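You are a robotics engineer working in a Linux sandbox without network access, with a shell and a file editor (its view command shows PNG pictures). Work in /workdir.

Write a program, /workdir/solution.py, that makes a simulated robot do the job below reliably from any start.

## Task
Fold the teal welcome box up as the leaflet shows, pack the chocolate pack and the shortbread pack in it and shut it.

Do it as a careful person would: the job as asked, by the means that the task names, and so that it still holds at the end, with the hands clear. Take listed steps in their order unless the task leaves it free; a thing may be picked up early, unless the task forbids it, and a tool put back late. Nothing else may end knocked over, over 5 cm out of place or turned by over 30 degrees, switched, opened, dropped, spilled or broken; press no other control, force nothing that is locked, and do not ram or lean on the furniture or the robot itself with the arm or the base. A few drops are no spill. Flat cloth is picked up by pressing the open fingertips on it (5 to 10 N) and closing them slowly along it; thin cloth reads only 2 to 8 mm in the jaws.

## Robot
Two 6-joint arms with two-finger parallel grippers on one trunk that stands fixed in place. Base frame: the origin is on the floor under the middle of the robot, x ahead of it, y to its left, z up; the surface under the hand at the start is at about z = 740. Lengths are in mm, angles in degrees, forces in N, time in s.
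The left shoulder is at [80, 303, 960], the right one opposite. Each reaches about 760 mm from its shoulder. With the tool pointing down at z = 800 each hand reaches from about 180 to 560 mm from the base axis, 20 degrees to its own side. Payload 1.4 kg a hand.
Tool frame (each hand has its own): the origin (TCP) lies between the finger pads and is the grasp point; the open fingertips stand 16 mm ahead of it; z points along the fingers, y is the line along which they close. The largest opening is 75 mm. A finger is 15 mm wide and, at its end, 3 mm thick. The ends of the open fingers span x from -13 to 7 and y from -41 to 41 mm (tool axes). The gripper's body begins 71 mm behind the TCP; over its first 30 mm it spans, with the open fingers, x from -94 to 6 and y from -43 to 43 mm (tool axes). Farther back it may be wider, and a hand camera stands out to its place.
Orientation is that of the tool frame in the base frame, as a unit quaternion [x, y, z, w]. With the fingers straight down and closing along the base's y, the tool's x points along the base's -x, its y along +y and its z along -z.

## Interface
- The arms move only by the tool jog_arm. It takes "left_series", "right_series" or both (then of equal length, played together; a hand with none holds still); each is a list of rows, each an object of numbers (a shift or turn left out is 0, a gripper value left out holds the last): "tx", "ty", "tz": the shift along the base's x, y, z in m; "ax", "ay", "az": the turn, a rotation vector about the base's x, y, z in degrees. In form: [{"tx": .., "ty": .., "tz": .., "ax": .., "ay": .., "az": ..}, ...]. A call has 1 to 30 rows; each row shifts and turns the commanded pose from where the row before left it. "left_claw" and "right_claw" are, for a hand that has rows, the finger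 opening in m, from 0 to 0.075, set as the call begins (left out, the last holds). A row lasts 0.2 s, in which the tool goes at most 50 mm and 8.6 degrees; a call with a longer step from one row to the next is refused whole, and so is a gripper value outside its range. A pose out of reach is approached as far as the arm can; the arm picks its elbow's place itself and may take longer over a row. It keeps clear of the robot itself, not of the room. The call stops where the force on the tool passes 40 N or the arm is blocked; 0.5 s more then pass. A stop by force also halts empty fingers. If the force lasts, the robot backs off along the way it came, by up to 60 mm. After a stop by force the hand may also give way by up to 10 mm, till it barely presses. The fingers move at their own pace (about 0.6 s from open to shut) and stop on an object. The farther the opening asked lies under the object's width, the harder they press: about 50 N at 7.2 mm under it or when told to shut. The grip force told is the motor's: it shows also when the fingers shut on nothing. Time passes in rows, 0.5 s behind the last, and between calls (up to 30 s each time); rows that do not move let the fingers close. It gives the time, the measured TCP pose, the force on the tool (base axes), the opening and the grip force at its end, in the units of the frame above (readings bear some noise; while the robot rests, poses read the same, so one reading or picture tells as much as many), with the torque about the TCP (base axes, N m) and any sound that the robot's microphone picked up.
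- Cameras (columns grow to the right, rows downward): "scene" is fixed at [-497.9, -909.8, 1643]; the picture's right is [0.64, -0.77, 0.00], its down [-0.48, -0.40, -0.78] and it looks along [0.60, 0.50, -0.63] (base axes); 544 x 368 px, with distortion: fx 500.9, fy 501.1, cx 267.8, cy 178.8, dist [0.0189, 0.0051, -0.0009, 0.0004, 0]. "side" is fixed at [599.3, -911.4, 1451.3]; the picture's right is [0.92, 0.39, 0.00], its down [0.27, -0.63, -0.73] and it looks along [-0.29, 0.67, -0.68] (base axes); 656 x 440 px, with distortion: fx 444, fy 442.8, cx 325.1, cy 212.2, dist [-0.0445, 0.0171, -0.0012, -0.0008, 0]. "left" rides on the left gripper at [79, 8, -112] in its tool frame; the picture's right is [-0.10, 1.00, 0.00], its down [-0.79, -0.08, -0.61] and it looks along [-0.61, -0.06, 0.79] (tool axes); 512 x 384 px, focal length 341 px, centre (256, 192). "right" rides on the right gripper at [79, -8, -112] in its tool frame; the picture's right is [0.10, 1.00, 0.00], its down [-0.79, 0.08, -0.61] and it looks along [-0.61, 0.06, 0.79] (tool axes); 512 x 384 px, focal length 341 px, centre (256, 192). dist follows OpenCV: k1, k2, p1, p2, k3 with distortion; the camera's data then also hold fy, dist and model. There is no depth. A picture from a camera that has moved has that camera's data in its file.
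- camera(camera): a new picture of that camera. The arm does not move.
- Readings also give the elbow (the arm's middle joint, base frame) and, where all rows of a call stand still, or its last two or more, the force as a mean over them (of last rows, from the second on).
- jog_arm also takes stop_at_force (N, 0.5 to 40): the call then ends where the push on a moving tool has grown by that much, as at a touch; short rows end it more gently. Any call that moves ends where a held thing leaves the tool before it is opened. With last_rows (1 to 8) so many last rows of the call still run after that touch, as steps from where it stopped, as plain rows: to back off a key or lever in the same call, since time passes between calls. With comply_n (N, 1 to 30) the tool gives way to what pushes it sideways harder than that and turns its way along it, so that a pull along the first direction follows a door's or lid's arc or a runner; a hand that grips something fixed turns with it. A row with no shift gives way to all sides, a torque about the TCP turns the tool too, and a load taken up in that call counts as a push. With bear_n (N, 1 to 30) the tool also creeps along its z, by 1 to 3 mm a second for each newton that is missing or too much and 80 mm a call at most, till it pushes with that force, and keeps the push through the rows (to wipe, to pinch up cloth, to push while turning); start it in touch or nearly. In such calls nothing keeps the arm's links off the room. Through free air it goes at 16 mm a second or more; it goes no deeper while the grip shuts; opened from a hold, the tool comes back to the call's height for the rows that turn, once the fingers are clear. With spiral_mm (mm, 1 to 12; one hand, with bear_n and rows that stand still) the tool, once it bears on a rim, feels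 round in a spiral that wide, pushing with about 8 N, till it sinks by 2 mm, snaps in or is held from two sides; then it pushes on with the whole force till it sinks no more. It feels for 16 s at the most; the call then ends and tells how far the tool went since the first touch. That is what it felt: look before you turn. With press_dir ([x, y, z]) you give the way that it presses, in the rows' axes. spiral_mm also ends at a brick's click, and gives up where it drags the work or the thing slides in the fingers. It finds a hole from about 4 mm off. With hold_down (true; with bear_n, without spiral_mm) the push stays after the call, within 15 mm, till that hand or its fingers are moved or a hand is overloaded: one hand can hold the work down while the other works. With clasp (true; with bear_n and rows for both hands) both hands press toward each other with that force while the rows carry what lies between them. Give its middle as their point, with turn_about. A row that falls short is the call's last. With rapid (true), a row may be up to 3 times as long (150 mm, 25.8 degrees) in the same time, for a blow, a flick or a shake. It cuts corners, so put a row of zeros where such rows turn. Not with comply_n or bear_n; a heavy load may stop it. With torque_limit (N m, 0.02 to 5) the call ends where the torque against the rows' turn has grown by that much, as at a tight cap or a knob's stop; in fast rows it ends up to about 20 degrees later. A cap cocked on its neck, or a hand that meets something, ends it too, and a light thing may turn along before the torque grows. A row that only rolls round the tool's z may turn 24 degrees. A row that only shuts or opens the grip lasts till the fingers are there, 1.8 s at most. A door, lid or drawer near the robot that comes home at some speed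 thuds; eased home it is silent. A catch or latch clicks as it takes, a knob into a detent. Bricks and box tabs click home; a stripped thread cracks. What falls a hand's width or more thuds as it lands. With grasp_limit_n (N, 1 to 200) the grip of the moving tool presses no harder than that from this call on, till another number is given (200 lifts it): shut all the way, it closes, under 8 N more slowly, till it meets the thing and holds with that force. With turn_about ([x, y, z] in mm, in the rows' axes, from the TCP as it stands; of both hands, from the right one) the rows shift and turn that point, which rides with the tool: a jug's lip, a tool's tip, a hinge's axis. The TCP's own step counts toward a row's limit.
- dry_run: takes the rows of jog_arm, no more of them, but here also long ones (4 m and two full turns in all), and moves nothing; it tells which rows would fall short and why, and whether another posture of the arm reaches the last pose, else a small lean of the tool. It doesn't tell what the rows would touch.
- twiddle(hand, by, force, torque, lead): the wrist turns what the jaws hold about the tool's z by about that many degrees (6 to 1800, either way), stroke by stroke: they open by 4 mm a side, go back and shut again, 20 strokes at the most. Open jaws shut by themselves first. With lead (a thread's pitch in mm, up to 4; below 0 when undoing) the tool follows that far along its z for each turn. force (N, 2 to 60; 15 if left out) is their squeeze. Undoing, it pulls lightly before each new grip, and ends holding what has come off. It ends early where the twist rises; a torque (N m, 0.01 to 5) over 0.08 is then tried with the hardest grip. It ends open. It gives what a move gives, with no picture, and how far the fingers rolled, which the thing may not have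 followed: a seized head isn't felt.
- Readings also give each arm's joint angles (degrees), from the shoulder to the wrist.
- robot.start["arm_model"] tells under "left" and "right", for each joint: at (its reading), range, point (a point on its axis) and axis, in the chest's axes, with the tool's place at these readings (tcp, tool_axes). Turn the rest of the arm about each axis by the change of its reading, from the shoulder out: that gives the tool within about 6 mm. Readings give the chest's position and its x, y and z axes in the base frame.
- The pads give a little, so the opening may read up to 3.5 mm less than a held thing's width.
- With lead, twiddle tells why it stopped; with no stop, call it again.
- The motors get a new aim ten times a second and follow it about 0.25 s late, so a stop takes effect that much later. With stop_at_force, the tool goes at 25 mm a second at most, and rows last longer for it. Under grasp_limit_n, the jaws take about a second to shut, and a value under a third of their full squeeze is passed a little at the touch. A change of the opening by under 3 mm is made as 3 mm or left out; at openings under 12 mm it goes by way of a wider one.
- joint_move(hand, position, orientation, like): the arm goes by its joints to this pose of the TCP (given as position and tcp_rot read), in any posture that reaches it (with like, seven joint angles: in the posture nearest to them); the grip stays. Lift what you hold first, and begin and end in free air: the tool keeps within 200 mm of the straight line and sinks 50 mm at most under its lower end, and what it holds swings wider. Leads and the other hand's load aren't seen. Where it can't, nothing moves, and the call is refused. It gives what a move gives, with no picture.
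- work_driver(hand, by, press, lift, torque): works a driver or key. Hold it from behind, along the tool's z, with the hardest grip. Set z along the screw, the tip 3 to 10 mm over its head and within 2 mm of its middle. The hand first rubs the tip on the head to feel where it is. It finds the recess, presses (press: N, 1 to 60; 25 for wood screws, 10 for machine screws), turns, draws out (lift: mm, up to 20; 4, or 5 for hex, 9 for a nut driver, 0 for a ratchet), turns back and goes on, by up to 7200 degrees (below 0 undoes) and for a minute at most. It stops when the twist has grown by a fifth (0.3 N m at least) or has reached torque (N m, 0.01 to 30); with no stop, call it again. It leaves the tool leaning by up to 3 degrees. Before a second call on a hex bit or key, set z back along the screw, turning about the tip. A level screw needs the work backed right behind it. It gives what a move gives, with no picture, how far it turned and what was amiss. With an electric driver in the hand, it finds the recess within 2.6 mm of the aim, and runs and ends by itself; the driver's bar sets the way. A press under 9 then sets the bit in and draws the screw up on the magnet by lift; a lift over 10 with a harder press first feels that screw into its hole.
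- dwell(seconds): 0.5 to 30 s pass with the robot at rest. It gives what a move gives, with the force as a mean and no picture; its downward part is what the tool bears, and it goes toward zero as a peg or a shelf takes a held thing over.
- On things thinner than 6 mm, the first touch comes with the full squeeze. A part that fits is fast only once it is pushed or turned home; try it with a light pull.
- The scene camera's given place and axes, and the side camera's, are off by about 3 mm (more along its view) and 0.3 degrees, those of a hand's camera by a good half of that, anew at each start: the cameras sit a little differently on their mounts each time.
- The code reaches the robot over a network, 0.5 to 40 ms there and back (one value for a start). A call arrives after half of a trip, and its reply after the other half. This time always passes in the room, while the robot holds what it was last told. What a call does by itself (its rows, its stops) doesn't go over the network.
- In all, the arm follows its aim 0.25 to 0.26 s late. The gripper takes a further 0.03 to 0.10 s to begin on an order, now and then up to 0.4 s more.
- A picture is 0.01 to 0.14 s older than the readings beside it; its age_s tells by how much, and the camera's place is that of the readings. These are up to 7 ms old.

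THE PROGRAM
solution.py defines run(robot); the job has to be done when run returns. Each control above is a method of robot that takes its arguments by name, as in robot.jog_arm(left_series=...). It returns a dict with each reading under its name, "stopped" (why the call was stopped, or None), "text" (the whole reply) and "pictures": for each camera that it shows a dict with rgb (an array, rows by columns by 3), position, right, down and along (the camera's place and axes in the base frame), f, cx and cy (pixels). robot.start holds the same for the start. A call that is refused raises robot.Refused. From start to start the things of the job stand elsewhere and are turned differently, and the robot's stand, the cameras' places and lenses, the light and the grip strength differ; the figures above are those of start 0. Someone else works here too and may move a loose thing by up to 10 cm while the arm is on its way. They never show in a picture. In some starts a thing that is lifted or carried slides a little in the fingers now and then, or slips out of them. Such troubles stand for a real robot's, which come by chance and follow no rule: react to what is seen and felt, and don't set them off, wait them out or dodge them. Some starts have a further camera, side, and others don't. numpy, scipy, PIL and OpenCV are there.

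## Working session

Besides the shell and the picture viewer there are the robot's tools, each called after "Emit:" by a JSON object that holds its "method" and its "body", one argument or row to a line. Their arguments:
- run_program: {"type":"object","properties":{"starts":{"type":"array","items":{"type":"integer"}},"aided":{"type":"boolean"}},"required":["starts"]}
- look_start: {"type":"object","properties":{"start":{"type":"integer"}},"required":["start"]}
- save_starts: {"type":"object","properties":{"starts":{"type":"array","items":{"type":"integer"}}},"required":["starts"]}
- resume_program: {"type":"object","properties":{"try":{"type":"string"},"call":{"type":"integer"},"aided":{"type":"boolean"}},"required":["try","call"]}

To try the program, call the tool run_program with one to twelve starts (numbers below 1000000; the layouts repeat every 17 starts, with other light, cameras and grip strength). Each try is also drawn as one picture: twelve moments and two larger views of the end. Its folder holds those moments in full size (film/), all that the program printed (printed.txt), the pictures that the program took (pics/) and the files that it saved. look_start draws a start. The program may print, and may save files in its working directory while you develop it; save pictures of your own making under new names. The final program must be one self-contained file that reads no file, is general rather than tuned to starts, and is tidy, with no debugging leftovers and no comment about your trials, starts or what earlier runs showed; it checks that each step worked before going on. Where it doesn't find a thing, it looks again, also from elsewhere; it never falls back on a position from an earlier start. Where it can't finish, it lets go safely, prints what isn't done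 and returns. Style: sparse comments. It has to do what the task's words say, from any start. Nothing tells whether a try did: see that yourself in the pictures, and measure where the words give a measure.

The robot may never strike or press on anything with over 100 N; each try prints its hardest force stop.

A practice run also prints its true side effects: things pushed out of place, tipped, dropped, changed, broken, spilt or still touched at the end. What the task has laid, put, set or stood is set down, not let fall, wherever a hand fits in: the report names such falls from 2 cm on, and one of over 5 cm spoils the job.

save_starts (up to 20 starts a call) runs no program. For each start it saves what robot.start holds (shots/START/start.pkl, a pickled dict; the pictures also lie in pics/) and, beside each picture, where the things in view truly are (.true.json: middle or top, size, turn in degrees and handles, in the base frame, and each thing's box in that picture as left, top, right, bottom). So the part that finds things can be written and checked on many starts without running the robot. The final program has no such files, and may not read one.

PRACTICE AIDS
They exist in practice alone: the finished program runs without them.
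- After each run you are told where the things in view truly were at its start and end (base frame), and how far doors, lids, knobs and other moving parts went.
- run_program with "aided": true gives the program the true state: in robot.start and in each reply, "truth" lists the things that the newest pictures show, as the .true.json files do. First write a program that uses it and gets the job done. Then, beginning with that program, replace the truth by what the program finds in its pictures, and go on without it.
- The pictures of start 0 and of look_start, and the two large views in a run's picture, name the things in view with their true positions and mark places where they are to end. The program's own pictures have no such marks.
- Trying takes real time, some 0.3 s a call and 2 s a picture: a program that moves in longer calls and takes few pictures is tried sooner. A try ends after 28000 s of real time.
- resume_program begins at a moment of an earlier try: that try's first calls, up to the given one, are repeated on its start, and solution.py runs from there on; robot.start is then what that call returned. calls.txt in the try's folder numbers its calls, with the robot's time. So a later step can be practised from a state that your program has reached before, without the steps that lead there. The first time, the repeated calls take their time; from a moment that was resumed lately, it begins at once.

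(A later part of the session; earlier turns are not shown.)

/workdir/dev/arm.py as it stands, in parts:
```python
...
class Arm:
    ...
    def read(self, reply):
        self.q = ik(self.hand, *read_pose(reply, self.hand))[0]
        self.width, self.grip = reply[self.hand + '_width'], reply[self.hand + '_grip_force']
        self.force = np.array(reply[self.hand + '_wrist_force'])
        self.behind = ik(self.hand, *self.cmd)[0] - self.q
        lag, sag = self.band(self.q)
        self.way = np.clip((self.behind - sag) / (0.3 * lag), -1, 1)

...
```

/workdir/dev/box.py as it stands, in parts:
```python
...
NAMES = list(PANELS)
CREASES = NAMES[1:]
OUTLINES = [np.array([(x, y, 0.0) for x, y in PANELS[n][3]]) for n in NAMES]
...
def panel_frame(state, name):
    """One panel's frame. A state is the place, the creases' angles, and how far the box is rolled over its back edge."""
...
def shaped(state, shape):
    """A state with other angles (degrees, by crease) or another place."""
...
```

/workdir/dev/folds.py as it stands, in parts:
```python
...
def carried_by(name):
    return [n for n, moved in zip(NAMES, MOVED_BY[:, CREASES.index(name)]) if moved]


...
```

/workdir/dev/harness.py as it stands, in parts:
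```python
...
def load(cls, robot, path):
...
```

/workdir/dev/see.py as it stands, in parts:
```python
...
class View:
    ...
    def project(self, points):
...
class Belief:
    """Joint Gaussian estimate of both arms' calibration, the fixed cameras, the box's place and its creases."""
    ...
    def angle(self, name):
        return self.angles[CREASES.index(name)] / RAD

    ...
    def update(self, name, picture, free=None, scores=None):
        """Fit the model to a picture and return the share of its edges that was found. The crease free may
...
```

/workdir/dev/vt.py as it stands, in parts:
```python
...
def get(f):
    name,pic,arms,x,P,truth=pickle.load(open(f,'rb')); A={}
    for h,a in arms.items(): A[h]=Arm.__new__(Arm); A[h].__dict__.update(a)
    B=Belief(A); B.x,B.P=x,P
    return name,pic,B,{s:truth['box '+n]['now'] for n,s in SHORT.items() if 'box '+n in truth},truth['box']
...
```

Emit:
{"method": "resume_program", "body": {
  "try": "083_start7",
  "call": 551,
  "aided": true
}}

```text
start 7: the program ran to its end; ended at 1129 s after 67 calls; force stops 0; side effects: none; picture: runs/084_start7/film.png
truly, at the start (base frame, mm): teal welcome box middle [308.0, -10.0, 741.0], turned -153.0 degrees; chocolate pack middle [421.0, 267.0, 749.0], turned 93.0 degrees; teal welcome box inside top [309.0, -12.0, 743.0], turned -153.0 degrees; shortbread pack middle [294.0, 238.0, 750.0], turned 8.0 degrees; teal welcome box right side middle [205.0, -63.0, 741.0], turned to 0.0 degrees (shut 90.0, open 0.0); teal welcome box front wall middle [259.0, 84.0, 741.0], turned to -0.0 degrees (shut 90.0, open 0.0); teal welcome box wall top middle [246.0, 109.0, 741.0], turned to -0.0 degrees (shut 90.0, open 0.0); teal welcome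 box right front ear middle [155.0, 32.0, 741.0], turned to -0.0 degrees (shut 90.0, open 0.0); teal welcome box back wall middle [357.0, -104.0, 741.0], turned to -0.0 degrees (shut 90.0, open 0.0); teal welcome box right back ear middle [254.0, -157.0, 741.0], turned to 0.0 degrees (shut 90.0, open 0.0); teal welcome box inner wall middle [234.0, 133.0, 741.0], turned to 0.0 degrees (shut 90.0, open 0.0); teal welcome box left side middle [411.0, 43.0, 741.0], turned to 0.0 degrees (shut 90.0, open 0.0); teal welcome box left front ear middle [361.0, 139.0, 741.0], turned to -0.0 degrees (shut 90.0, open 0.0); teal welcome box left back ear middle [459.0, -51.0, 741.0], turned to 0.0 degrees (shut 90.0, open 0.0); teal welcome box lid middle [403.0, -194.0, 741.0], turned to 0.0 degrees (shut 90.0, open 0.0); teal welcome box right lid wing middle [311.0, -246.0, 741.0], turned to 0.0 degrees (shut 90.0, open 0.0)
truly, at the end (base frame, mm): teal welcome box middle [364.0, 1.0, 742.0], turned -160.0 degrees; chocolate pack middle [348.0, 325.0, 749.0], turned -179.0 degrees; teal welcome box inside top [364.0, -1.0, 743.0], turned -160.0 degrees; shortbread pack middle [487.0, 322.0, 750.0], turned -1.0 degrees; teal welcome box lid middle [436.0, -194.0, 741.0], turned to 0.5 degrees (shut 90.0, open 0.0); teal welcome box right back ear middle [332.0, -99.0, 767.0], turned to 82.3 degrees (shut 90.0, open 0.0); teal welcome box back wall middle [401.0, -99.0, 742.0], turned to -0.7 degrees (shut 90.0, open 0.0); teal welcome box right lid wing middle [338.0, -233.0, 742.0], turned to 0.3 degrees (shut 90.0, open 0.0); teal welcome box left back ear middle [453.0, -53.0, 767.0], turned to 83.3 degrees (shut 90.0, open 0.0); teal welcome box lid flap middle [470.0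, -284.0, 742.0], turned to 0.5 degrees (shut 90.0, open 0.0); teal welcome box right side middle [278.0, -31.0, 766.0], turned to 89.2 degrees (shut 90.0, open 0.0); teal welcome box wall top middle [336.0, 74.0, 791.0], turned to 89.7 degrees (shut 90.0, open 0.0); teal welcome box left lid wing middle [536.0, -160.0, 742.0], turned to 0.9 degrees (shut 90.0, open 0.0); teal welcome box right front ear middle [278.0, 52.0, 766.0], turned to 89.6 degrees (shut 90.0, open 0.0); teal welcome box inner wall middle [338.0, 71.0, 766.0], turned to 89.4 degrees (shut 90.0, open 0.0); teal welcome box front wall middle [335.0, 77.0, 766.0], turned to 89.4 degrees (shut 90.0, open 0.0)
truly, parts that move: teal welcome box right side turns from 90 (shut) to 0 (open) degrees: 0 at the start, 0 to 126.9 on the way, 89.2 at the end; teal welcome box front wall turns from 90 (shut) to 0 (open) degrees: -0 at the start, -0.3 to 92.9 on the way, 89.4 at the end; teal welcome box wall top turns from 90 (shut) to 0 (open) degrees: -0 at the start, -0.2 to 91.9 on the way, 89.7 at the end; teal welcome box right front ear turns from 90 (shut) to 0 (open) degrees: -0 at the start, -0.1 to 141.5 on the way, 89.6 at the end; teal welcome box back wall turns from 90 (shut) to 0 (open) degrees: -0 at the start, -2.1 to 2.5 on the way, -0.7 at the end; teal welcome box right back ear turns from 90 (shut) to 0 (open) degrees: 0 at the start, -1.1 to 140.6 on the way, 82.3 at the end; teal welcome box inner wall turns from 90 (shut) to 0 (open) degrees: 0 at the start, -1 to 109.6 on the way, 89.4 at the end; teal welcome box left side turns from 90 (shut) to 0 (open) degrees: 0 at the start, 0 to 139.2 on the way, 78.4 at the end
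```

```bash
cd /workdir; dev/G 084_start7 200 | tail -40; cd dev;  ./X 078_start13/ck_501.pkl "J.bring(385,0,200); J.roll_front()"
```

```text
551 move the box ('left', 1, 0, 30, {'place': array([365. , 0. , 3.5])}) None 1 390,-15 y-179 side+=74 side-=78 fear+=84 fear-=78 bear+=82 bear-=84 front=48 top=46 inner=8
554 shut tip [98.3 27.3 27.1] w 2.1 54.8 388,-15 y-179 
555 stage 1 tip [106.8 43.9 26.8] w 2.1 366,-2 y-160 
559 roll the inner wall in (28, 55) ('right', 60, 20, 180) 1 365,-2 y-160 
567 stood tip [ 61. -69.2 57.4] w 53.9 365,-2 y-160 side+=78 fear+=112 fear-=108 front=93 top=57 inner=10
570 roll 92 [ 54.7 -41.6 56.6] f 5.5 short 5 365,-2 y-160 side+=82 fear+=116 fear-=110 top=63 inner=16
572 roll 104 [ 54.6 -42.6 46.8] f 8.0 short 3 365,-2 y-160 side+=89 fear-=106 front=91 top=75 inner=20
575 roll 116 [ 54.4 -44.5 42.9] f 11.5 short 5 365,-2 y-160 side+=92 fear-=92 top=79
582 roll 128 [ 55.2 -50.2 39.4] f 18.0 short 5 365,-2 y-160 fear+=110 fear-=90 front=89 top=77 inner=28
585 roll 140 [ 54.8 -54. 35.3] f 18.0 short 5 365,-2 y-160 fear+=106 top=66 inner=50
586 clamp 47 tip [ 60.8 -72.5 36.2] w 47.0 0.0 363,2 y-160 fear+=104 top=62 inner=58
587 clamp 40 tip [ 61.5 -68.7 34.9] w 40.2 1.0 363,2 y-160 
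588 clamp 33 tip [ 63.5 -72.6 25.8] w 32.8 1.4 363,2 y-160 side+=88 fear+=90 top=83
589 clamp 27 tip [ 63.7 -74.2 25.4] w 25.3 2.8 363,2 y-160 fear-=92 top=88 inner=61
 ! 590 jog_arm stopped in row 2 (left hand): the held thing left the tool
590 clamp 21 tip [ 64.2 -76.9 25.3] w 20.0 3.7 363,2 y-160 top=92 inner=67
592 clamp 15 tip [ 61.4 -77.7 23.6] w 17.8 26.9 363,2 y-160 fear-=90 top=86 inner=75
593 clamp 10 tip [ 61.5 -80.2 24.2] w 12.3 17.1 363,2 y-160 top=70 inner=102
595 waited tip [ 62.1 -82.2 24.3] w 8.5 41.8 363,2 y-160 inner=109
597 down 7 tip [ 58.8 -80.9 12.5] w 12.2 16.4 [0.9 0.7 8.8] 364,2 y-160 inner=105
599 down 14 tip [ 58.6 -80.2 11.8] w 11.9 14.4 [ 0.7 2.6 15.2] 364,2 y-160 
601 down 20 tip [ 58.9 -80.4 11.4] w 11.8 13.2 [ 0.2 3.8 20.9] 363,1 y-160 
603 down 24 tip [ 59.2 -80.6 11. ] w 11.5 12.5 [ 2.1 2.4 25. ] 363,1 y-160 
605 down 27 tip [ 59.7 -80.5 10.5] w 11.3 10.9 [-1.5 4.5 27. ] 363,1 y-160 inner=106
607 down 30 tip [ 61. -82.2 8.5] w 11.2 10.3 [ 0.6 3.9 28.9] 363,1 y-160 
609 down 30 tip [ 60.6 -82.6 7.4] w 9.2 28.8 [-0.6 4.7 29.2] 363,1 y-160 z742 t1 top=76 inner=105 back=-2
 ! 610 jog_arm heard: click, click
611 down 30 tip [ 60.2 -81.7 6.1] w 10.6 3.4 [-1.2 3. 29.2] heard: click, click 364,0 y-160 top=90 inner=89
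616 off tip [ 55.7 -79.3 126.3] w 38.4 364,1 y-160 
cpu 5 calls 618 time 1129.3
```

Emit:
{"method": "resume_program", "body": {
  "try": "081_start13",
  "call": 501,
  "aided": true
}}

```text
start 13: the program ran to its end; ended at 1058 s after 62 calls; force stops 0; side effects: none; picture: runs/085_start13/film.png
truly, at the start (base frame, mm): teal welcome box middle [413.0, -302.0, 741.0], turned 167.0 degrees; chocolate pack middle [485.0, 5.0, 749.0], turned 21.0 degrees; teal welcome box inside top [412.0, -303.0, 743.0], turned 167.0 degrees; shortbread pack middle [347.0, 136.0, 750.0], turned -162.0 degrees; teal welcome box right side middle [300.0, -275.0, 741.0], turned to 0.0 degrees (shut 90.0, open 0.0); teal welcome box right front ear middle [324.0, -170.0, 741.0], turned to -0.0 degrees (shut 90.0, open 0.0); teal welcome box right back ear middle [276.0, -378.0, 741.0], turned to 0.0 degrees (shut 90.0, open 0.0); teal welcome box front wall middle [437.0, -198.0, 741.0], turned to -0.0 degrees (shut 90.0, open 0.0); teal welcome box back wall middle [388.0, -405.0, 741.0], turned to -0.0 degrees (shut 90.0, open 0.0); teal welcome box wall top middle [443.0, -171.0, 741.0], turned to -0.0 degrees (shut 90.0, open 0.0); teal welcome box inner wall middle [450.0, -144.0, 741.0], turned to 0.0 degrees (shut 90.0, open 0.0); teal welcome box right lid wing middle [261.0, -482.0, 741.0], turned to 0.0 degrees (shut 90.0, open 0.0); teal welcome box left side middle [526.0, -328.0, 741.0], turned to 0.0 degrees (shut 90.0, open 0.0); teal welcome box lid middle [365.0, -503.0, 741.0], turned to 0.0 degrees (shut 90.0, open 0.0); teal welcome box left front ear middle [550.0, -224.0, 741.0], turned to -0.0 degrees (shut 90.0, open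 0.0); teal welcome box left back ear middle [501.0, -431.0, 741.0], turned to 0.0 degrees (shut 90.0, open 0.0)
truly, at the end (base frame, mm): teal welcome box middle [383.0, 2.0, 742.0], turned -160.0 degrees; chocolate pack middle [489.0, 308.0, 749.0], turned 1.0 degrees; teal welcome box inside top [383.0, 0.0, 743.0], turned -160.0 degrees; shortbread pack middle [351.0, 304.0, 750.0], turned -179.0 degrees; teal welcome box lid middle [455.0, -193.0, 741.0], turned to 0.0 degrees (shut 90.0, open 0.0); teal welcome box right back ear middle [351.0, -97.0, 767.0], turned to 83.1 degrees (shut 90.0, open 0.0); teal welcome box back wall middle [420.0, -98.0, 742.0], turned to -0.0 degrees (shut 90.0, open 0.0); teal welcome box right lid wing middle [357.0, -233.0, 742.0], turned to 0.3 degrees (shut 90.0, open 0.0); teal welcome box wall top middle [355.0, 75.0, 791.0], turned to 79.1 degrees (shut 90.0, open 0.0); teal welcome box right front ear middle [296.0, 53.0, 767.0], turned to 89.6 degrees (shut 90.0, open 0.0); teal welcome box left back ear middle [472.0, -52.0, 767.0], turned to 83.2 degrees (shut 90.0, open 0.0); teal welcome box front wall middle [354.0, 78.0, 766.0], turned to 89.5 degrees (shut 90.0, open 0.0); teal welcome box inner wall middle [357.0, 72.0, 768.0], turned to 99.9 degrees (shut 90.0, open 0.0); teal welcome box lid flap middle [489.0, -283.0, 742.0], turned to 0.2 degrees (shut 90.0, open 0.0); teal welcome box left lid wing middle [556.0, -158.0, 742.0], turned to 0.8 degrees (shut 90.0, open 0.0); teal welcome box right side middle [296.0, -31.0, 766.0], turned to 88.8 degrees (shut 90.0, open 0.0)
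truly, parts that move: teal welcome box right side turns from 90 (shut) to 0 (open) degrees: 0 at the start, 0 to 88.9 on the way, 88.8 at the end; teal welcome box right front ear turns from 90 (shut) to 0 (open) degrees: -0 at the start, -0 to 101.9 on the way, 89.6 at the end; teal welcome box right back ear turns from 90 (shut) to 0 (open) degrees: 0 at the start, 0 to 83.2 on the way, 83.1 at the end; teal welcome box front wall turns from 90 (shut) to 0 (open) degrees: -0 at the start, -0 to 92.7 on the way, 89.5 at the end; teal welcome box back wall turns from 90 (shut) to 0 (open) degrees: -0 at the start, -0.4 to 0.2 on the way, -0 at the end; teal welcome box wall top turns from 90 (shut) to 0 (open) degrees: -0 at the start, -0 to 80.4 on the way, 79.1 at the end; teal welcome box inner wall turns from 90 (shut) to 0 (open) degrees: 0 at the start, 0 to 121.6 on the way, 99.9 at the end; teal welcome box right lid wing turns from 90 (shut) to 0 (open) degrees: 0 at the start, 0 to 0.3 on the way, 0.3 at the end
```

```bash
cd /workdir; dev/G 085_start13 200 | tail -40
```

```text
501 move the box ('left', 1, 0, 0, {'place': array([385. , 0. , 3.5])}) None 1 438,-22 y179 side+=75 side-=77 fear+=82 fear-=77 bear+=83 bear-=83 front=46 top=7 inner=40
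505 shut tip [102.2 2.3 26.1] w 2.1 51.4 436,-22 y180 
506 stage 1 tip [146.9 12.7 28.4] w 2.1 385,0 y-160 z743 t1 
510 roll the inner wall in (28, 55) ('right', 60, 20, 180) 1 385,0 y-160 
519 stood tip [ 58.1 -78. 58.7] w 53.4 385,0 y-160 fear+=99 fear-=100 front=93 top=13 inner=59
525 roll 92 [ 52. -51.9 56.7] f 10.8 short 5 385,0 y-160 side+=78 fear+=102 fear-=102 top=15 inner=73
532 roll 104 [ 51.1 -53.3 51.5] f 18.0 short 4 385,0 y-160 side+=81 inner=82
535 roll 116 [ 54.9 -59.4 34.4] f 16.1 short -9 385,0 y-160 side+=85 fear+=90 fear-=90 front=89 top=25 inner=115
536 roll 128 [ 53.1 -60.1 28.1] f 14.1 short -10 385,0 y-160 top=32
537 roll 140 [ 54.9 -63.6 19.4] f 11.5 short -13 385,0 y-160 side+=86 top=40
538 clamp 47 tip [ 55.4 -81.2 8.4] w 47.6 0.2 384,3 y-160 top=38 inner=118
539 clamp 40 tip [ 54.8 -74.6 10.6] w 39.8 1.7 384,3 y-160 top=34
540 clamp 33 tip [ 55. -68.5 14.6] w 33.1 1.2 384,3 y-160 z743 t1 inner=115
541 clamp 27 tip [ 56.6 -70.8 15.3] w 27.4 1.5 384,3 y-160 inner=120
542 clamp 21 tip [ 58.3 -73. 16.4] w 21.2 2.0 383,3 y-160 top=40
 ! 543 jog_arm stopped in row 2 (left hand): the held thing left the tool
543 clamp 15 tip [ 58.3 -76.1 16.9] w 15.1 2.5 383,3 y-160 top=49
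 ! 545 jog_arm stopped in row 2 (left hand): the held thing left the tool
545 clamp 10 tip [ 58.1 -78.1 17.3] w 10.8 7.1 383,3 y-160 top=56
546 waited tip [ 58.1 -78.2 17.3] w 10.7 5.2 383,3 y-160 
549 down 7 tip [ 61. -76.6 13.1] w 10.3 4.4 [ 0.7 3.4 10.5] 382,2 y-160 side+=88 top=58
551 down 14 tip [ 61.4 -76.4 12.3] w 10.3 3.4 [ 0.4 3.8 16.4] 382,2 y-160 
553 down 20 tip [ 61.6 -76.3 10.5] w 10.3 3.7 [-2.1 4.6 20.2] 382,2 y-160 top=69 inner=110
 ! 554 jog_arm heard: click, click
555 down 24 tip [ 62.2 -76. 9. ] w 10.1 3.5 [-0.5 4.4 24.2] heard: click, click 383,2 y-160 top=80 inner=100
 ! 556 jog_arm stopped in row 2 (left hand): the held thing left the tool
561 off tip [ 59.7 -74.6 129. ] w 38.0 383,2 y-160 
cpu 6 calls 563 time 1057.5
```

```bash
cd /workdir; ls runs/084_start7/pics | tail -5; ls runs/084_start7; cat dev/box.py
```

```text
607_left.png
615_left.json
615_left.png
676_left.json
676_left.png
calls.txt
film
film.png
log.txt
pics
printed.txt
solution.py
trace.pkl
v559.pkl
v618.pkl
from arm import *

# ---------------------------------------------------------------- the box

HALF = 1.5
FLOOR = TABLE + HALF


def mirrored(points):
    return [(-x, y) for x, y in points][::-1]


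def make_panels():
    """Name: parent, a point of the crease, the crease's axis, outline on the flat blank (x right, y to the lid)."""
    def both(half):
        return half + mirrored(half)
    panels = {
        'base': (None, None, None, both([(91.5, -81.5), (91.5, 81.5)])),
        'front': ('base', (0, -81.5), (-1, 0), both([(93.5, -130.7), (93.5, -81.5)])),
        'top': ('front', (0, -130.7), (-1, 0), both([(88.5, -137.4), (88.5, -130.7)])),
        'inner': ('top', (0, -137.4), (-1, 0),
                  both([(34, -185.5), (35, -188.6), (66, -188.6), (67, -185.5), (86, -185.5), (88.5, -137.4)])),
        'back': ('base', (0, 81.5), (1, 0), both([(91, 81.5), (91, 130.6)])),
        'lid': ('back', (0, 130.6), (1, 0), both([(87.2, 130.6), (87.2, 283.7)])),
        'flap': ('lid', (0, 283.7), (1, 0), both([(82.3, 283.7), (71, 324.5)]))}
    halves = {
        'side': ('base', (91.5, 0), (0, -1), [(91.5, -78.3), (140.7, -78.3), (140.7, 78.3), (91.5, 78.3)]),
        'front ear': ('side', (0, -78.3), (-1, 0), [(95, -139), (129, -139), (138.7, -118.2), (138.7, -78.3), (95, -78.3)]),
        'back ear': ('side', (0, 78.3), (1, 0), [(95, 78.3), (138.7, 78.3), (138.7, 114), (129, 135), (95, 135)]),
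        'wing': ('lid', (87.2, 0), (0, -1),
                 [(87.2, 137.3), (99.6, 141), (110.2, 152), (120.4, 168), (128, 182), (128, 262), (87.2, 277.3)])}
    for sign, mark in ((1, '+'), (-1, '-')):
        for name, (parent, at, axis, outline) in halves.items():
            panels[name + mark] = (parent + mark if parent == 'side' else parent, (sign * at[0], at[1]),
                                   (axis[0], sign * axis[1]), outline if sign > 0 else mirrored(outline))
    return panels


PANELS = make_panels()
NAMES = list(PANELS)
CREASES = NAMES[1:]
OUTLINES = [np.array([(x, y, 0.0) for x, y in PANELS[n][3]]) for n in NAMES]
MOVED_BY = np.zeros((len(NAMES), len(CREASES)), bool)
for _k, _name in enumerate(CREASES):
    MOVED_BY[_k + 1] = MOVED_BY[NAMES.index(PANELS[_name][0])]
    MOVED_BY[_k + 1, _k] = True
CREASE_AT, CREASE_AXIS = (np.array([(*PANELS[name][k], 0.0) for name in CREASES]) for k in (1, 2))


def panel_frames(place, angles):
    """Rotation and shift of each panel from the flat blank to the room; place is x, y and yaw."""
    Rs, ts = [rz(place[2])], [np.array([place[0], place[1], FLOOR])]
    for name, angle in zip(CREASES, angles):
        parent, at, axis, _ = PANELS[name]
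        k, at = NAMES.index(parent), np.array([*at, 0.0])
        turn = rot(np.array([*axis, 0.0]) * angle)
        Rs.append(Rs[k] @ turn)
        ts.append(ts[k] + Rs[k] @ (at - turn @ at))
    return np.array(Rs), np.array(ts)


def panel_frame(state, name):
    """One panel's frame. A state is the place, the creases' angles, and how far the box is rolled over its back edge."""
    parent, at, axis, _ = PANELS[name]
    if parent is None:
        turn, edge = rx(-state[-1]), np.array([0, 82.0, 0])
        return rz(state[2]) @ turn, rz(state[2]) @ (edge - turn @ edge) + [state[0], state[1], FLOOR]
    (R, t), at = panel_frame(state, parent), np.array([*at, 0.0])
    turn = rot(np.array([*axis, 0.0]) * state[3 + CREASES.index(name)])
    return R @ turn, t + R @ (at - turn @ at)


def shaped(state, shape):
    """A state with other angles (degrees, by crease) or another place."""
    state = state.copy()
    for name, value in shape.items():
        if name == 'place':
            state[:3] = value
        else:
            state[3 + (CREASES + ['roll']).index(name)] = value * RAD
    return state


def edge_samples(step=5.0):
    """Points on the panels' edges: panel, point, outward normal, and the crease that the edge lies on or -1."""
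    out = []
    for k, outline in enumerate(OUTLINES):
        for a, b in zip(outline, np.roll(outline, -1, 0)):
            length = np.linalg.norm(b - a)
            along = (b - a) / length
            normal = np.array([along[1], -along[0], 0])
            crease = -1
            for c, name in enumerate(CREASES):
                parent, at, axis, _ = PANELS[name]
                on_line = all(abs((e[0] - at[0]) * axis[1] - (e[1] - at[1]) * axis[0]) < 0.01 for e in (a, b))
                if on_line and NAMES[k] in (name, parent):
                    crease = c
            if length > 11:
                out += [(k, a + along * t, normal, crease) for t in np.linspace(3, length - 3, int(length / step))]
    return [np.array(column) for column in zip(*out)]


EDGE_PANEL, EDGE_POINT, EDGE_NORMAL, EDGE_CREASE = edge_samples()
FINE = 4
BLANK = np.full((560 * FINE, 320 * FINE), -1, np.int16)
for _k, _outline in enumerate(OUTLINES):
    cv2.fillPoly(BLANK, [np.int32(np.round((_outline[:, :2] + [160, 210]) * FINE * 16))], _k, shift=4)


def cast(origin, rays, Rs, ts):
    """The panel that each ray from one point meets first (or -1), and whether it meets a teal face or a cut edge."""
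    o = np.float32(np.einsum('ki,kij->kj', origin - ts, Rs))
    d = np.float32(Rs.transpose(0, 2, 1) @ rays.T)
    d[:, 2] = np.where(np.abs(d[:, 2]) < 1e-6, 1e-6, d[:, 2])
    own = np.arange(len(NAMES))[:, None]
    best, face = np.full(d[:, 0].shape, np.inf, np.float32), None
    for level in (-1, 0, 1):
        s = (level * HALF * np.sign(d[:, 2]) - o[:, 2:]) / d[:, 2]
        cell = cv2.remap(BLANK, *(np.clip(o[:, j:j + 1] + (160, 210)[j] + s * d[:, j], -9, 600) * FINE for j in (0, 1)),
                         cv2.INTER_NEAREST, borderValue=-1)
        face = cell >= 0 if face is None else face
        best = np.where((cell == own) & (s > 0), np.minimum(best, s), best)
    first, each = best.argmin(0), np.arange(len(rays))
    met = np.isfinite(best[first, each])
    return np.where(met, first, -1), met & face[first, each]
```

```bash
cd /workdir; python3 -c "
import pickle,cv2,numpy as np,sys
sys.path.insert(0,'dev')
d=pickle.load(open('runs/084_start7/v618.pkl','rb'))
print(d[0]); print({k:v.get('now') for k,v in d[5].items()})
cv2.imwrite('/tmp/a.png',cv2.resize(d[1]['rgb'][...,::-1],None,fx=1.5,fy=1.5))
"; grep look runs/084_start7/log.txt | tail -3
```

```text
left
{'box': None, 'chocolate pack': None, 'box inside': None, 'shortbread pack': None, 'box right side': 89.2, 'box front wall': 89.4, 'box wall top': 89.7, 'box right front ear': 89.6, 'box back wall': -0.7, 'box right back ear': 82.3, 'box inner wall': 89.4, 'box left side': 78.4, 'box left front ear': 89.6, 'box left back ear': 83.3, 'box lid': 0.5, 'box right lid wing': 0.3, 'box lid flap': 0.5, 'box left lid wing': 0.9, 'leaflet': None}
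look 559 left 0.99 [366.1   1. ] 200.2 err side-+4 top+4 inner-6 | T 365,-2 y-160 
look 618 left 0.99 [366.1   2.4] 200.3 err side-+11 | T 364,1 y-160 
```

View /tmp/a.png

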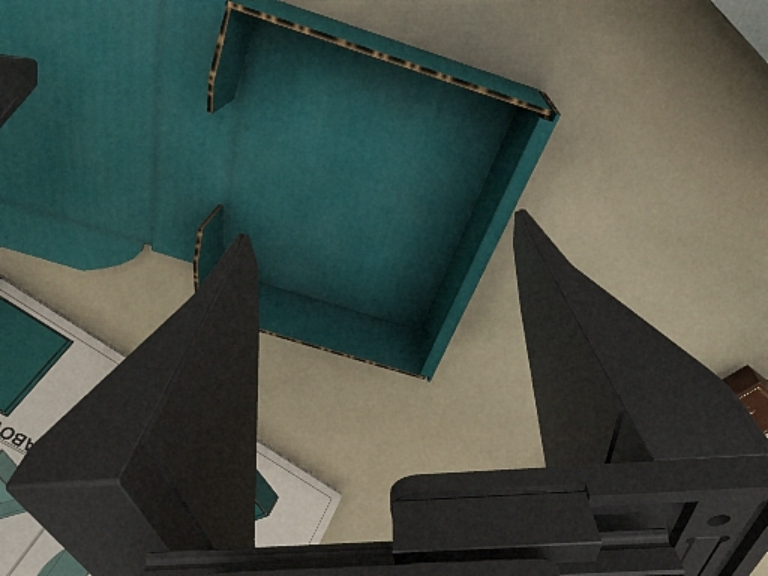

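```bash
cd /workdir; cat dev/off.py; cat dev/see.py
```

```text
# offline access to a checkpoint
import os, runpy, numpy as np
os.environ['MOCK'] = '1'; os.makedirs('/tmp/mock', exist_ok=True); os.chdir('/tmp/mock')
G = runpy.run_path('/workdir/solution.py'); G = G['run'].__globals__; globals().update({k: v for k, v in G.items() if not k.startswith('__')})
class R0:
    start = {}; Refused = Exception
    def adopt(s, j): pass
def ck(path, cls=None): return load(cls or Folder, R0(), '/workdir/runs/' + path)
def marks(J, moves, skip, beside=None, n=6):
    out = []
    for m in moves:
        other = J.arms[OTHER[m.hand]]
        poses = beside.outline() if beside else [(*HOME[other.hand], 75)]
        S = J.space(m.hand, skip, [(other.solve(*p[:2])[0], p[2]) for p in poses]); S.marks = np.full(4, -9.)
        f = S.rate(m.outline()); out.append((f - m.cost, m.options, round(f, 2), round(m.cost, 2), np.round(S.marks, 2).tolist()))
    for o in sorted(out, key=lambda o: -o[0])[:n]: print(*o[1:])
from box import *
from types import SimpleNamespace

# ---------------------------------------------------------------- pictures


class View:
    """A picture with its camera."""

    def __init__(self, picture, C=None, R=None):
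        self.C = np.array(picture['position'], float) if C is None else C
        self.R = camera_axes(picture) if R is None else R
        self.focal = np.array([picture['f'], picture.get('fy', picture['f'])])
        self.centre = np.array([picture['cx'], picture['cy']])
        self.dist = np.array(picture.get('dist', np.zeros(5)), float)
        self.rgb = cv2.GaussianBlur(picture['rgb'].astype(np.float32), (0, 0), 0.7)
        self.size = np.array(self.rgb.shape[1::-1])
        red, green = self.rgb[..., 0], self.rgb[..., 1]
        self.teal = (green - red) / (green + red + 6)
        self.hidden = np.zeros(red.shape, np.uint8)

    def project(self, points):
        d = (points - self.C) @ self.R
        depth = d[..., 2]
        xy = d[..., :2] / np.maximum(depth, 1.0)[..., None]
        if self.dist.any():
            k1, k2, p1, p2, _ = self.dist
            x, y = xy[..., 0], xy[..., 1]
            r = np.minimum(x * x + y * y, 1.5)
            k = 1 + k1 * r + k2 * r * r
            xy = np.stack([x * k + 2 * p1 * x * y + p2 * (r + 2 * x * x),
                           y * k + p1 * (r + 2 * y * y) + 2 * p2 * x * y], -1)
        return xy * self.focal + self.centre, depth

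    def rays(self, uv):
        xy = (np.asarray(uv, float) - self.centre) / self.focal
        if self.dist.any():
            xy = cv2.undistortPoints(xy.reshape(-1, 1, 2), np.eye(3), self.dist).reshape(xy.shape)
        return np.concatenate([xy, np.ones(xy.shape[:-1] + (1,))], -1) @ self.R.T

    def on_plane(self, uv, z):
        rays = self.rays(uv)
        return self.C + rays * (z - self.C[2]) / np.minimum(rays[..., 2:], -1e-3)

    def inside(self, uv, depth, border=3):
        return (depth > 20) & (uv > border).all(-1) & (uv < self.size - border).all(-1)

    def fill(self, image, points, value=1, offset=0, hull=False):
        """Paint a polygon or a convex body, cut off before the camera."""
        depth = (points - self.C) @ self.R[:, 2] - 15
        n = len(points)
        pairs = [(i, j) for i in range(n) for j in range(n) if i != j] if hull and depth.min() < 0 else \
            [(i, (i + 1) % n) for i in range(n)]
        kept = []
        for i, j in pairs:
            if depth[i] > 0:
                kept.append(points[i])
            if depth[i] * depth[j] < 0:
                kept.append(points[i] + (points[j] - points[i]) * depth[i] / (depth[i] - depth[j]))
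        if len(kept) > 2:
            uv = np.int32(np.clip(self.project(np.array(kept))[0] + offset - 0.5, -3e4, 3e4) * 8)
            cv2.fillPoly(image, [cv2.convexHull(uv) if hull else uv], value, shift=3)

    def hide_arms(self, arms, own=None):
        self.hidden[:] = 0
        for hand, arm in arms.items():
            mask = np.zeros_like(self.hidden)
            p, R = arm.pose()
            pieces = hand_pieces(arm.width)
            for piece in pieces[:-3] if hand == own else pieces:
                self.fill(mask, piece @ R.T + p, hull=True)
            if hand != own:
                ball = cuboid([-38] * 3, [38] * 3)
                for a, b in arm_links(hand, arm.q):
                    self.fill(mask, np.vstack([a + ball, b + ball]), hull=True)
            self.hidden |= cv2.dilate(mask, np.ones((9, 9), np.uint8))
        if own is None:
            self.fill(self.hidden, PLATFORM, hull=True)


PLATFORM = cuboid((-130, -420, 850), (125, 420, 900))


def sample(image, uv):
    flat = (uv.reshape(-1, uv.shape[-2], 2) - 0.5).astype(np.float32)
    out = cv2.remap(image, flat[..., 0], flat[..., 1], cv2.INTER_LINEAR, borderMode=cv2.BORDER_REPLICATE)
    return out.reshape(uv.shape[:-1] + image.shape[2:])


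def silhouette(view, Rs, ts, pad=0):
    image = np.zeros(tuple(view.size[::-1] + 2 * pad), np.uint8)
    for outline, R, t in zip(OUTLINES, Rs, ts):
        view.fill(image, outline @ R.T + t, offset=pad)
    return image


def teal_level(view):
    strong = view.teal[(view.teal > 0.2) & (view.hidden == 0)]
    return 0.5 * np.median(strong) if len(strong) > 200 else 0.18


def turn_camera_onto_box(view, place, angles, pad=72):
    """Turn a poorly known camera so that the model covers the teal in its picture."""
    Rs, ts = panel_frames(place, angles)
    votes = np.where(view.hidden > 0, 0, np.where(view.teal > view.level, 1, -1)).astype(np.float32)
    votes = cv2.resize(votes, None, fx=0.25, fy=0.25, interpolation=cv2.INTER_AREA)
    start, best = view.R, (-np.inf, view.R)
    for roll in np.arange(-9, 10, 3) * RAD:
        view.R = start @ rz(roll)
        model = cv2.resize(np.float32(silhouette(view, Rs, ts, pad)), None, fx=0.25, fy=0.25, interpolation=cv2.INTER_AREA)
        score = cv2.matchTemplate(model, votes, cv2.TM_CCORR)
        score -= 0.03 * ((np.indices(score.shape) - pad // 4) ** 2).sum(0)
        _, value, _, at = cv2.minMaxLoc(score)
        if value > best[0]:
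            shift = (np.array(at) * 4 - pad) / view.focal
            best = (value, view.R @ ry(shift[0]) @ rx(-shift[1]))
    view.R = best[1]


def visible_edges(view, place, angles):
    """Points where the picture should change from teal to something else, the way out of the teal,
    how the points shift that way with the unknowns, and their panels."""
    Rs, ts = panel_frames(place, angles)
    use = (EDGE_CREASE < 0) | (np.abs(angles[EDGE_CREASE]) > 0.5)
    panel, cut = EDGE_PANEL[use], EDGE_CREASE[use] < 0
    point = np.einsum('nij,nj->ni', Rs[panel], EDGE_POINT[use]) + ts[panel]
    normal, face = np.einsum('nij,nj->ni', Rs[panel], EDGE_NORMAL[use]), Rs[panel][:, :, 2]
    ray, along = point - view.C, np.cross(face, normal)
    out = np.cross(ray, along)
    out /= np.linalg.norm(out, axis=1)[:, None] + 1e-9
    out *= np.sign((out * normal).sum(1))[:, None]
    near = HALF * np.where(cut[:, None], -np.sign((ray * face).sum(1))[:, None] * face, out)
    wide = cut & ((ray * normal).sum(1) < 0) & (np.abs((out * near).sum(1)) * view.focal[0] > np.linalg.norm(ray, axis=1))
    point = np.vstack([point + near, (point - near)[wide]])
    panel, out, along = (np.concatenate([a, a[wide]]) for a in (panel, out, along))
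    uv, depth = view.project(point)
    keep = view.inside(uv, depth, 5)
    panel, point, out, along, uv, depth = (a[keep] for a in (panel, point, out, along, uv, depth))
    if not len(uv):
        return uv, uv, np.zeros((0, 9 + len(CREASES))), panel
    probes = point - view.C + np.array([-2.2, -0.8, 0.8, 2.2])[:, None, None] * out * (depth / view.focal[0])[:, None]
    met, teal = (a.reshape(4, -1) for a in cast(view.C, probes.reshape(-1, 3), Rs, ts))
    keep = (teal[0] == teal[1]) & (teal[1] != teal[2]) & (teal[2] == teal[3]) & (met[1:3] == panel).any(0)
    out *= np.where(teal[0], 1, -1)[:, None]
    panel, point, out, along, uv = (a[keep] for a in (panel, point, out, along, uv))
    slope = np.stack([view.project(point + 0.1 * e)[0] - uv for e in np.eye(3)], -1) * 10
    tangent = np.einsum('nij,nj->ni', slope, along)
    n = np.c_[tangent[:, 1], -tangent[:, 0]]
    n /= np.linalg.norm(n, axis=1)[:, None] + 1e-9
    n *= np.sign((np.einsum('nij,nj->ni', slope, out) * n).sum(1))[:, None]
    keep = (sample(view.hidden, uv[:, None] + n[:, None] * [[-3], [4]]) == 0).all(1) if len(uv) else keep[:0]
    panel, point, slope, n, uv = (a[keep] for a in (panel, point, slope, n, uv))
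    g = np.einsum('ni,nij->nj', n, slope)
    J = np.zeros((len(uv), 9 + len(CREASES)))
    J[:, :3], J[:, 3:6] = -g, -np.cross(point - view.C, g)
    J[:, 6:8], J[:, 8] = g[:, :2], np.cross(point - ts[0], g)[:, 2]
    axes = np.einsum('cij,cj->ci', Rs[1:], CREASE_AXIS)
    moments = np.cross(np.einsum('cij,cj->ci', Rs[1:], CREASE_AT) + ts[1:], axes)
    J[:, 9:] = MOVED_BY[panel] * (np.cross(point, g) @ axes.T + g @ moments.T)
    return uv, n, J, panel


def find_edges(view, uv, n, reach):
    """Offset along n to where the teal ends near each point, and whether it does."""
    far = int(np.ceil(reach.max())) + 4
    s = np.arange(-far, far + 0.1, 0.5)
    spots = uv[:, None] + n[:, None] * s[:, None]
    rgb, teal = sample(view.rgb, spots), sample(view.teal, spots)
    bad = (sample(view.hidden, spots) > 0) | ~view.inside(spots, 100, 1)
    s, tint = s[6:-6], rgb[..., 1] - rgb[..., 0]
    step = tint[:, 4:-8] - tint[:, 8:-4]
    valid = (teal[:, 1:-11] > view.level) & (np.minimum(teal[:, 8:-4], teal[:, 11:-1]) < view.level) & ~bad[:, :-12] & ~bad[:, 12:]
    score = np.where(valid & (np.abs(s) <= reach[:, None]), step / (np.abs(tint[:, 1:-11]) + 5), 0)
    score *= 1 - 0.4 * np.minimum(np.abs(s) / reach[:, None], 1)
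    k = score.argmax(1)
    weight = np.maximum(step, 0) ** 2 * (np.abs(np.arange(len(s)) - k[:, None]) <= 3)
    return (weight * s).sum(1) / (weight.sum(1) + 1e-9), score.max(1) > 0.15


def slide_box_onto_teal(view, place, angles, far):
    """The place, at most so far off, at which the model covers the teal in a picture best."""
    grid = np.indices((200, 200)).transpose(1, 2, 0) * 4.0 - 400 + place[:2]
    uv, depth = view.project(np.concatenate([grid, np.full((200, 200, 1), TABLE + 5)], -1))
    votes = np.where(sample(view.teal, uv) > view.level, 1, -1) * (view.inside(uv, depth) & (sample(view.hidden, uv) == 0))
    pad, best = int(far / 4), (-np.inf, place)
    votes = np.pad(np.float32(votes), pad)
    for turn in np.arange(-3, 3.1) * 2.5 * RAD if far < 50 else np.arange(-12, 13) * 3 * RAD:
        model = np.zeros((200, 200), np.float32)
        for outline, R, t in zip(OUTLINES, *panel_frames(place + [0, 0, turn], angles)):
            corners = outline @ R.T + t
            shadow = corners[:, :2] + (corners - view.C)[:, :2] * np.clip((corners[:, 2:] - TABLE - 5) / np.maximum(view.C[2] - corners[:, 2:], 1), -1, 3)
            cv2.fillPoly(model, [np.int32((shadow - place[:2] + 400)[:, ::-1] * 2)], 1, shift=3)
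        score = cv2.matchTemplate(votes, model, cv2.TM_CCORR) - 0.05 * ((np.indices((2 * pad + 1,) * 2) - pad) ** 2).sum(0)
        _, value, _, at = cv2.minMaxLoc(score)
        best = max(best, (value, place + [4 * (at[1] - pad), 4 * (at[0] - pad), turn]), key=lambda b: b[0])
    return best[1]


class Belief:
    """Joint Gaussian estimate of both arms' calibration, the fixed cameras, the box's place and its creases."""
    SLOT = {'left': slice(0, 31), 'right': slice(31, 62), 'scene': slice(62, 68), 'side': slice(68, 74)}
    BOX = slice(74, 77 + len(CREASES))

    def __init__(self, arms, packs):
        self.arms, self.packs = arms, packs
        fixed = np.r_[3, 3, 3, np.full(3, 0.3 * RAD)]
        self.x = np.r_[CAL_MEAN, CAL_MEAN, np.zeros(15 + len(CREASES))]
        self.P = np.diag(np.r_[CAL_SD, CAL_SD, fixed, fixed, 10, 10, 0.05, np.full(len(CREASES), 1e-3)] ** 2)

    @property
    def place(self):
        return self.x[74:77]

    @property
    def angles(self):
        return self.x[77:]

    @property
    def state(self):
        return np.r_[self.x[self.BOX], 0]

    def angle(self, name):
        return self.angles[CREASES.index(name)] / RAD

    def doubt(self, name):
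        k = 77 + CREASES.index(name)
        return np.sqrt(self.P[k, k]) / RAD

    def loosen(self, mm=0.0, turn=0.0, creases=0.0):
        self.P[self.BOX, self.BOX] += np.diag(np.r_[mm, mm, turn * RAD, creases * RAD * (self.angles > 0.1)] ** 2)

    def expect(self, name, degrees, spread):
        k = 77 + CREASES.index(name)
        self.x[k], self.P[k], self.P[:, k] = degrees * RAD, 0, 0
        self.P[k, k] = (spread * RAD) ** 2

    def assume(self, state):
        """Expect the box in a state that a hand should have left it in."""
        self.place[:] = state[:3]
        for name, now, angle in zip(CREASES, self.angles.copy(), state[3:]):
            if abs(angle - now) > 1e-3:
                self.expect(name, angle / RAD, 8)

    def camera(self, name, picture, values):
        if name in self.arms:
            return self.arms[name].camera(values)
        return picture['position'] + values[:3], rot(values[3:]) @ camera_axes(picture)

    def view(self, name, picture):
        view = View(picture, *self.camera(name, picture, self.x[self.SLOT[name]]))
        view.hide_arms(self.arms, name if name in self.arms else None)
        view.level = teal_level(view)
        return view

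    def sensitivity(self, name, picture):
        """How the camera's pose, the box's place and the creases follow from the state."""
        slot = self.SLOT[name]
        C0, R0 = self.camera(name, picture, self.x[slot])
        A = np.zeros((9 + len(CREASES), len(self.x)))
        A[6:, self.BOX] = np.eye(3 + len(CREASES))
        for k in range(slot.start, slot.stop):
            values = self.x[slot].copy()
            values[k - slot.start] += 1e-4
            C, R = self.camera(name, picture, values)
            D = R @ R0.T
            A[:6, k] = np.r_[C - C0, D[2, 1], D[0, 2], D[1, 0]] * 1e4
        return A

    def match(self, name, picture, skip):
        sight = Sight(self, name, picture)
        y = np.zeros(len(sight.S))
        if sight.vague > 1.5 * RAD:
            turn_camera_onto_box(sight.view, self.place, self.angles)
            y[3:6] = rotvec(sight.view.R @ sight.R.T)
        fit = sight.fit(y, skip)
        for far in (40, 140):
            if fit.share < 0.82 and sight.vague < 1.5 * RAD:
                fit = max(fit, sight.refit(far, skip), key=lambda f: f.merit)
        return sight, fit

    def update(self, name, picture, free=None, scores=None):
        """Fit the model to a picture and return the share of its edges that was found. The crease free may
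        stand at any angle; how well each of SWEEP fits is added to scores."""
        skip = MOVED_BY[:, CREASES.index(free)] if free else np.zeros(len(NAMES), bool)
        sight, fit = self.match(name, picture, skip)
        sight.anew = fit.anew
        if free and fit.share > 0.5:
            total, k = scores + sight.sweep(fit.y, free), 9 + CREASES.index(free)
            fit.y[k] = SWEEP[total.argmax()] * RAD - self.angles[k - 9]
            fit = sight.fit(fit.y, skip & False, (5, 3, 2.5), [k], 4 * RAD)
            if fit.share > SURE:
                scores[:] = total
        sight.view.marks = fit
        if fit.share > SURE:
            for k, (value, spread) in fit.anew.items():
                j = self.BOX.start + k - 6
                self.x[j], self.P[j], self.P[:, j] = self.x[j] + value, 0, 0
                self.P[j, j] = spread ** 2
            K = self.P @ sight.A.T @ np.linalg.inv(fit.S)
            self.x += K @ (fit.y - fit.mean)
            self.P -= K @ (fit.S - fit.after) @ K.T
            self.P = (self.P + self.P.T) / 2
            for hand, arm in self.arms.items():
                arm.cal = self.x[self.SLOT[hand]].copy()
        return sight.view, fit.share


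SWEEP = np.arange(-6, 153, 3.0)
SURE = 0.72


class Sight:
    """One picture against the belief. The unknowns are the changes of the camera's pose, the box's place and the creases."""

    def __init__(self, belief, name, picture):
        self.view, self.box, self.A = belief.view(name, picture), belief.x[belief.BOX].copy(), belief.sensitivity(name, picture)
        for pack in belief.packs.values():
            self.view.fill(self.view.hidden, pack.corners(3), hull=True)
        self.C, self.R, self.S = self.view.C, self.view.R, self.A @ belief.P @ self.A.T
        self.vague, self.anew = np.sqrt(np.trace(self.S[3:6, 3:6])), {}
        shift, turn = (0.6 + 150 * self.vague ** 2, 0.12 * RAD + 0.3 * self.vague ** 2) if name in SIGN else (0.2, 0.02 * RAD)
        self.S[:6, :6] += np.diag(np.repeat([shift, turn], 3) ** 2)

    def edges(self, y):
        self.view.C, self.view.R = self.C + y[:3], rot(y[3:6]) @ self.R
        return visible_edges(self.view, self.box[:3] + y[6:9], self.box[3:] + y[9:])

    def fit(self, y, skip, limits=(22, 16, 11, 7, 5, 3, 2.5), anew=(), spread=0.0):
        """Unknowns listed in anew forget what was believed and begin at y."""
        fit = SimpleNamespace(y=y.copy(), mean=np.zeros(len(y)), S=self.S.copy(), share=0.0, merit=0.0,
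                              anew={**self.anew, **{k: (y[k], s) for k, s in zip(anew, np.ones(len(anew)) * spread)}})
        for k, (value, sd) in fit.anew.items():
            fit.mean[k], fit.S[k], fit.S[:, k] = value, 0, 0
            fit.S[k, k] = sd ** 2
        prior = np.linalg.inv(fit.S)
        for limit in limits:
            uv, n, J, panel = self.edges(fit.y)
            uv, n, J = (a[~skip[panel]] for a in (uv, n, J))
            if len(uv) < 10:
                fit.share = fit.merit = 0.0
                break
            reach = np.clip(3.5 * np.sqrt(((J @ fit.S) * J).sum(1)), 2.5, limit)
            offset, found = find_edges(self.view, uv, n, reach)
            move = np.zeros(len(y))
            for _ in range(3):
                weight = found / (1 + ((offset - J @ move) / (0.25 * reach)) ** 2) / (0.6 + 0.1 * reach) ** 2
                fit.after = np.linalg.inv(J.T @ (J * weight[:, None]) + prior)
                move = fit.after @ (J.T @ (weight * offset) - prior @ (fit.y - fit.mean))
            fit.y += move
            fit.uv, fit.good, fit.rest = uv, found & (np.abs(offset - J @ move) < 1.2), offset - J @ move
            fit.share, fit.merit = fit.good.sum() / max(len(uv), 25), 2 * fit.good.sum() - len(uv) - 15 * bool(fit.anew)
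        return fit

    def refit(self, far, skip):
        """Fit as if the box had been moved."""
        y = np.zeros(len(self.S))
        self.view.C, self.view.R = self.C, self.R
        y[6:9] = slide_box_onto_teal(self.view, self.box[:3], self.box[3:], far) - self.box[:3]
        return self.fit(y, skip, anew=[6, 7, 8], spread=np.array([8, 8, 3 * RAD]))

    def sweep(self, y, name):
        """For each angle of one crease, the edges that are found less those that are missing."""
        k, y, scores = 9 + CREASES.index(name), y.copy(), []
        for angle in SWEEP * RAD:
            y[k] = angle - self.box[k - 6]
            uv, n, J, _ = self.edges(y)
            if len(uv):
                slack = 1.5 + 1.5 * RAD * np.abs(J[:, k])
                offset, found = find_edges(self.view, uv, n, slack + 1)
                scores.append((2 * found / (1 + (offset / slack) ** 4) - 1).sum())
            else:
                scores.append(0)
        return np.array(scores)


GRID_ORIGIN, GRID_STEP, GRID_SHAPE = np.array([-100.0, -900.0]), 4.0, (300, 420)


def table_grid(z=TABLE):
    cells = np.indices(GRID_SHAPE).transpose(1, 2, 0) * GRID_STEP + GRID_ORIGIN
    return np.concatenate([cells, np.full(GRID_SHAPE + (1,), z)], -1)


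def find_blank(views):
    """Place of the flat blank from pictures of the table, and the share of it that shows teal."""
    votes = np.zeros(GRID_SHAPE, np.float32)
    for view in views:
        uv, depth = view.project(table_grid())
        seen = view.inside(uv, depth) & (sample(view.hidden, uv) == 0)
        votes += seen * np.where(sample(view.teal, uv) > view.level, 1, -1)
    votes = np.pad(np.clip(votes, -1, 1), 90)
    best = (-np.inf, None, 1)
    for yaw in np.arange(0, 360, 3) * RAD:
        model = np.zeros((181, 181), np.float32)
        for outline in OUTLINES:
            cv2.fillPoly(model, [np.int32(((outline @ rz(yaw).T)[:, 1::-1] / GRID_STEP + 90) * 8)], 1, shift=3)
        area = model.sum()
        model -= 0.5 * (cv2.dilate(model, np.ones((9, 9), np.uint8)) - model)
        _, value, _, at = cv2.minMaxLoc(cv2.matchTemplate(votes, model, cv2.TM_CCORR))
        if value > best[0]:
            best = (value, np.r_[GRID_ORIGIN + GRID_STEP * np.array(at[::-1]), yaw], area)
    return best[1], best[0] / best[2]
```

```bash
cd /workdir; cat > /tmp/ov.py <<'E'
import sys,pickle
exec(open('/workdir/dev/off.py').read())
def overlay(path, shapes=None, out='/tmp/a.png', scale=2, crop=None):
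    name,pic,arms,x,P,truth=pickle.load(open('/workdir/runs/'+path,'rb'))
    A={}
    for h,a in arms.items():
        A[h]=Arm.__new__(Arm); A[h].__dict__.update(a)
    B=Belief(A,{}); B.x,B.P=x.copy(),P.copy()
    v,share=B.update(name,pic)
    print(share,{n:round(B.angle(n)) for n in CREASES})
    img=cv2.resize(pic['rgb'][...,::-1],None,fx=scale,fy=scale,interpolation=cv2.INTER_CUBIC)
    img=np.uint8(np.clip(img*1.6,0,255))
    for shape,col in zip(shapes or [{}],[(0,0,255),(0,255,255),(255,0,255)]):
        st=shaped(B.state,shape)
        for n,o in zip(NAMES,OUTLINES):
            if shape and not any(n in carried_by(k) for k in shape): continue
            R,t=panel_frame(st,n); uv,_=v.project(o@R.T+t)
            cv2.polylines(img,[np.int32(uv*scale*8)],True,col,1,cv2.LINE_AA,3)
    if crop: img=img[crop[1]*scale:crop[3]*scale,crop[0]*scale:crop[2]*scale]
    cv2.imwrite(out,img)
E
python3 -c "
exec(open('/tmp/ov.py').read())
overlay('084_start7/v618.pkl',[{'side-':89},{'side-':78.4}],scale=4,crop=(120,130,340,290))"
```

```text
0.9906976744186047 {'front': 89, 'top': 90, 'inner': 90, 'back': 0, 'lid': 0, 'flap': 0, 'side+': 89, 'front ear+': 90, 'back ear+': 83, 'wing+': 0, 'side-': 90, 'front ear-': 90, 'back ear-': 83, 'wing-': 0}
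```

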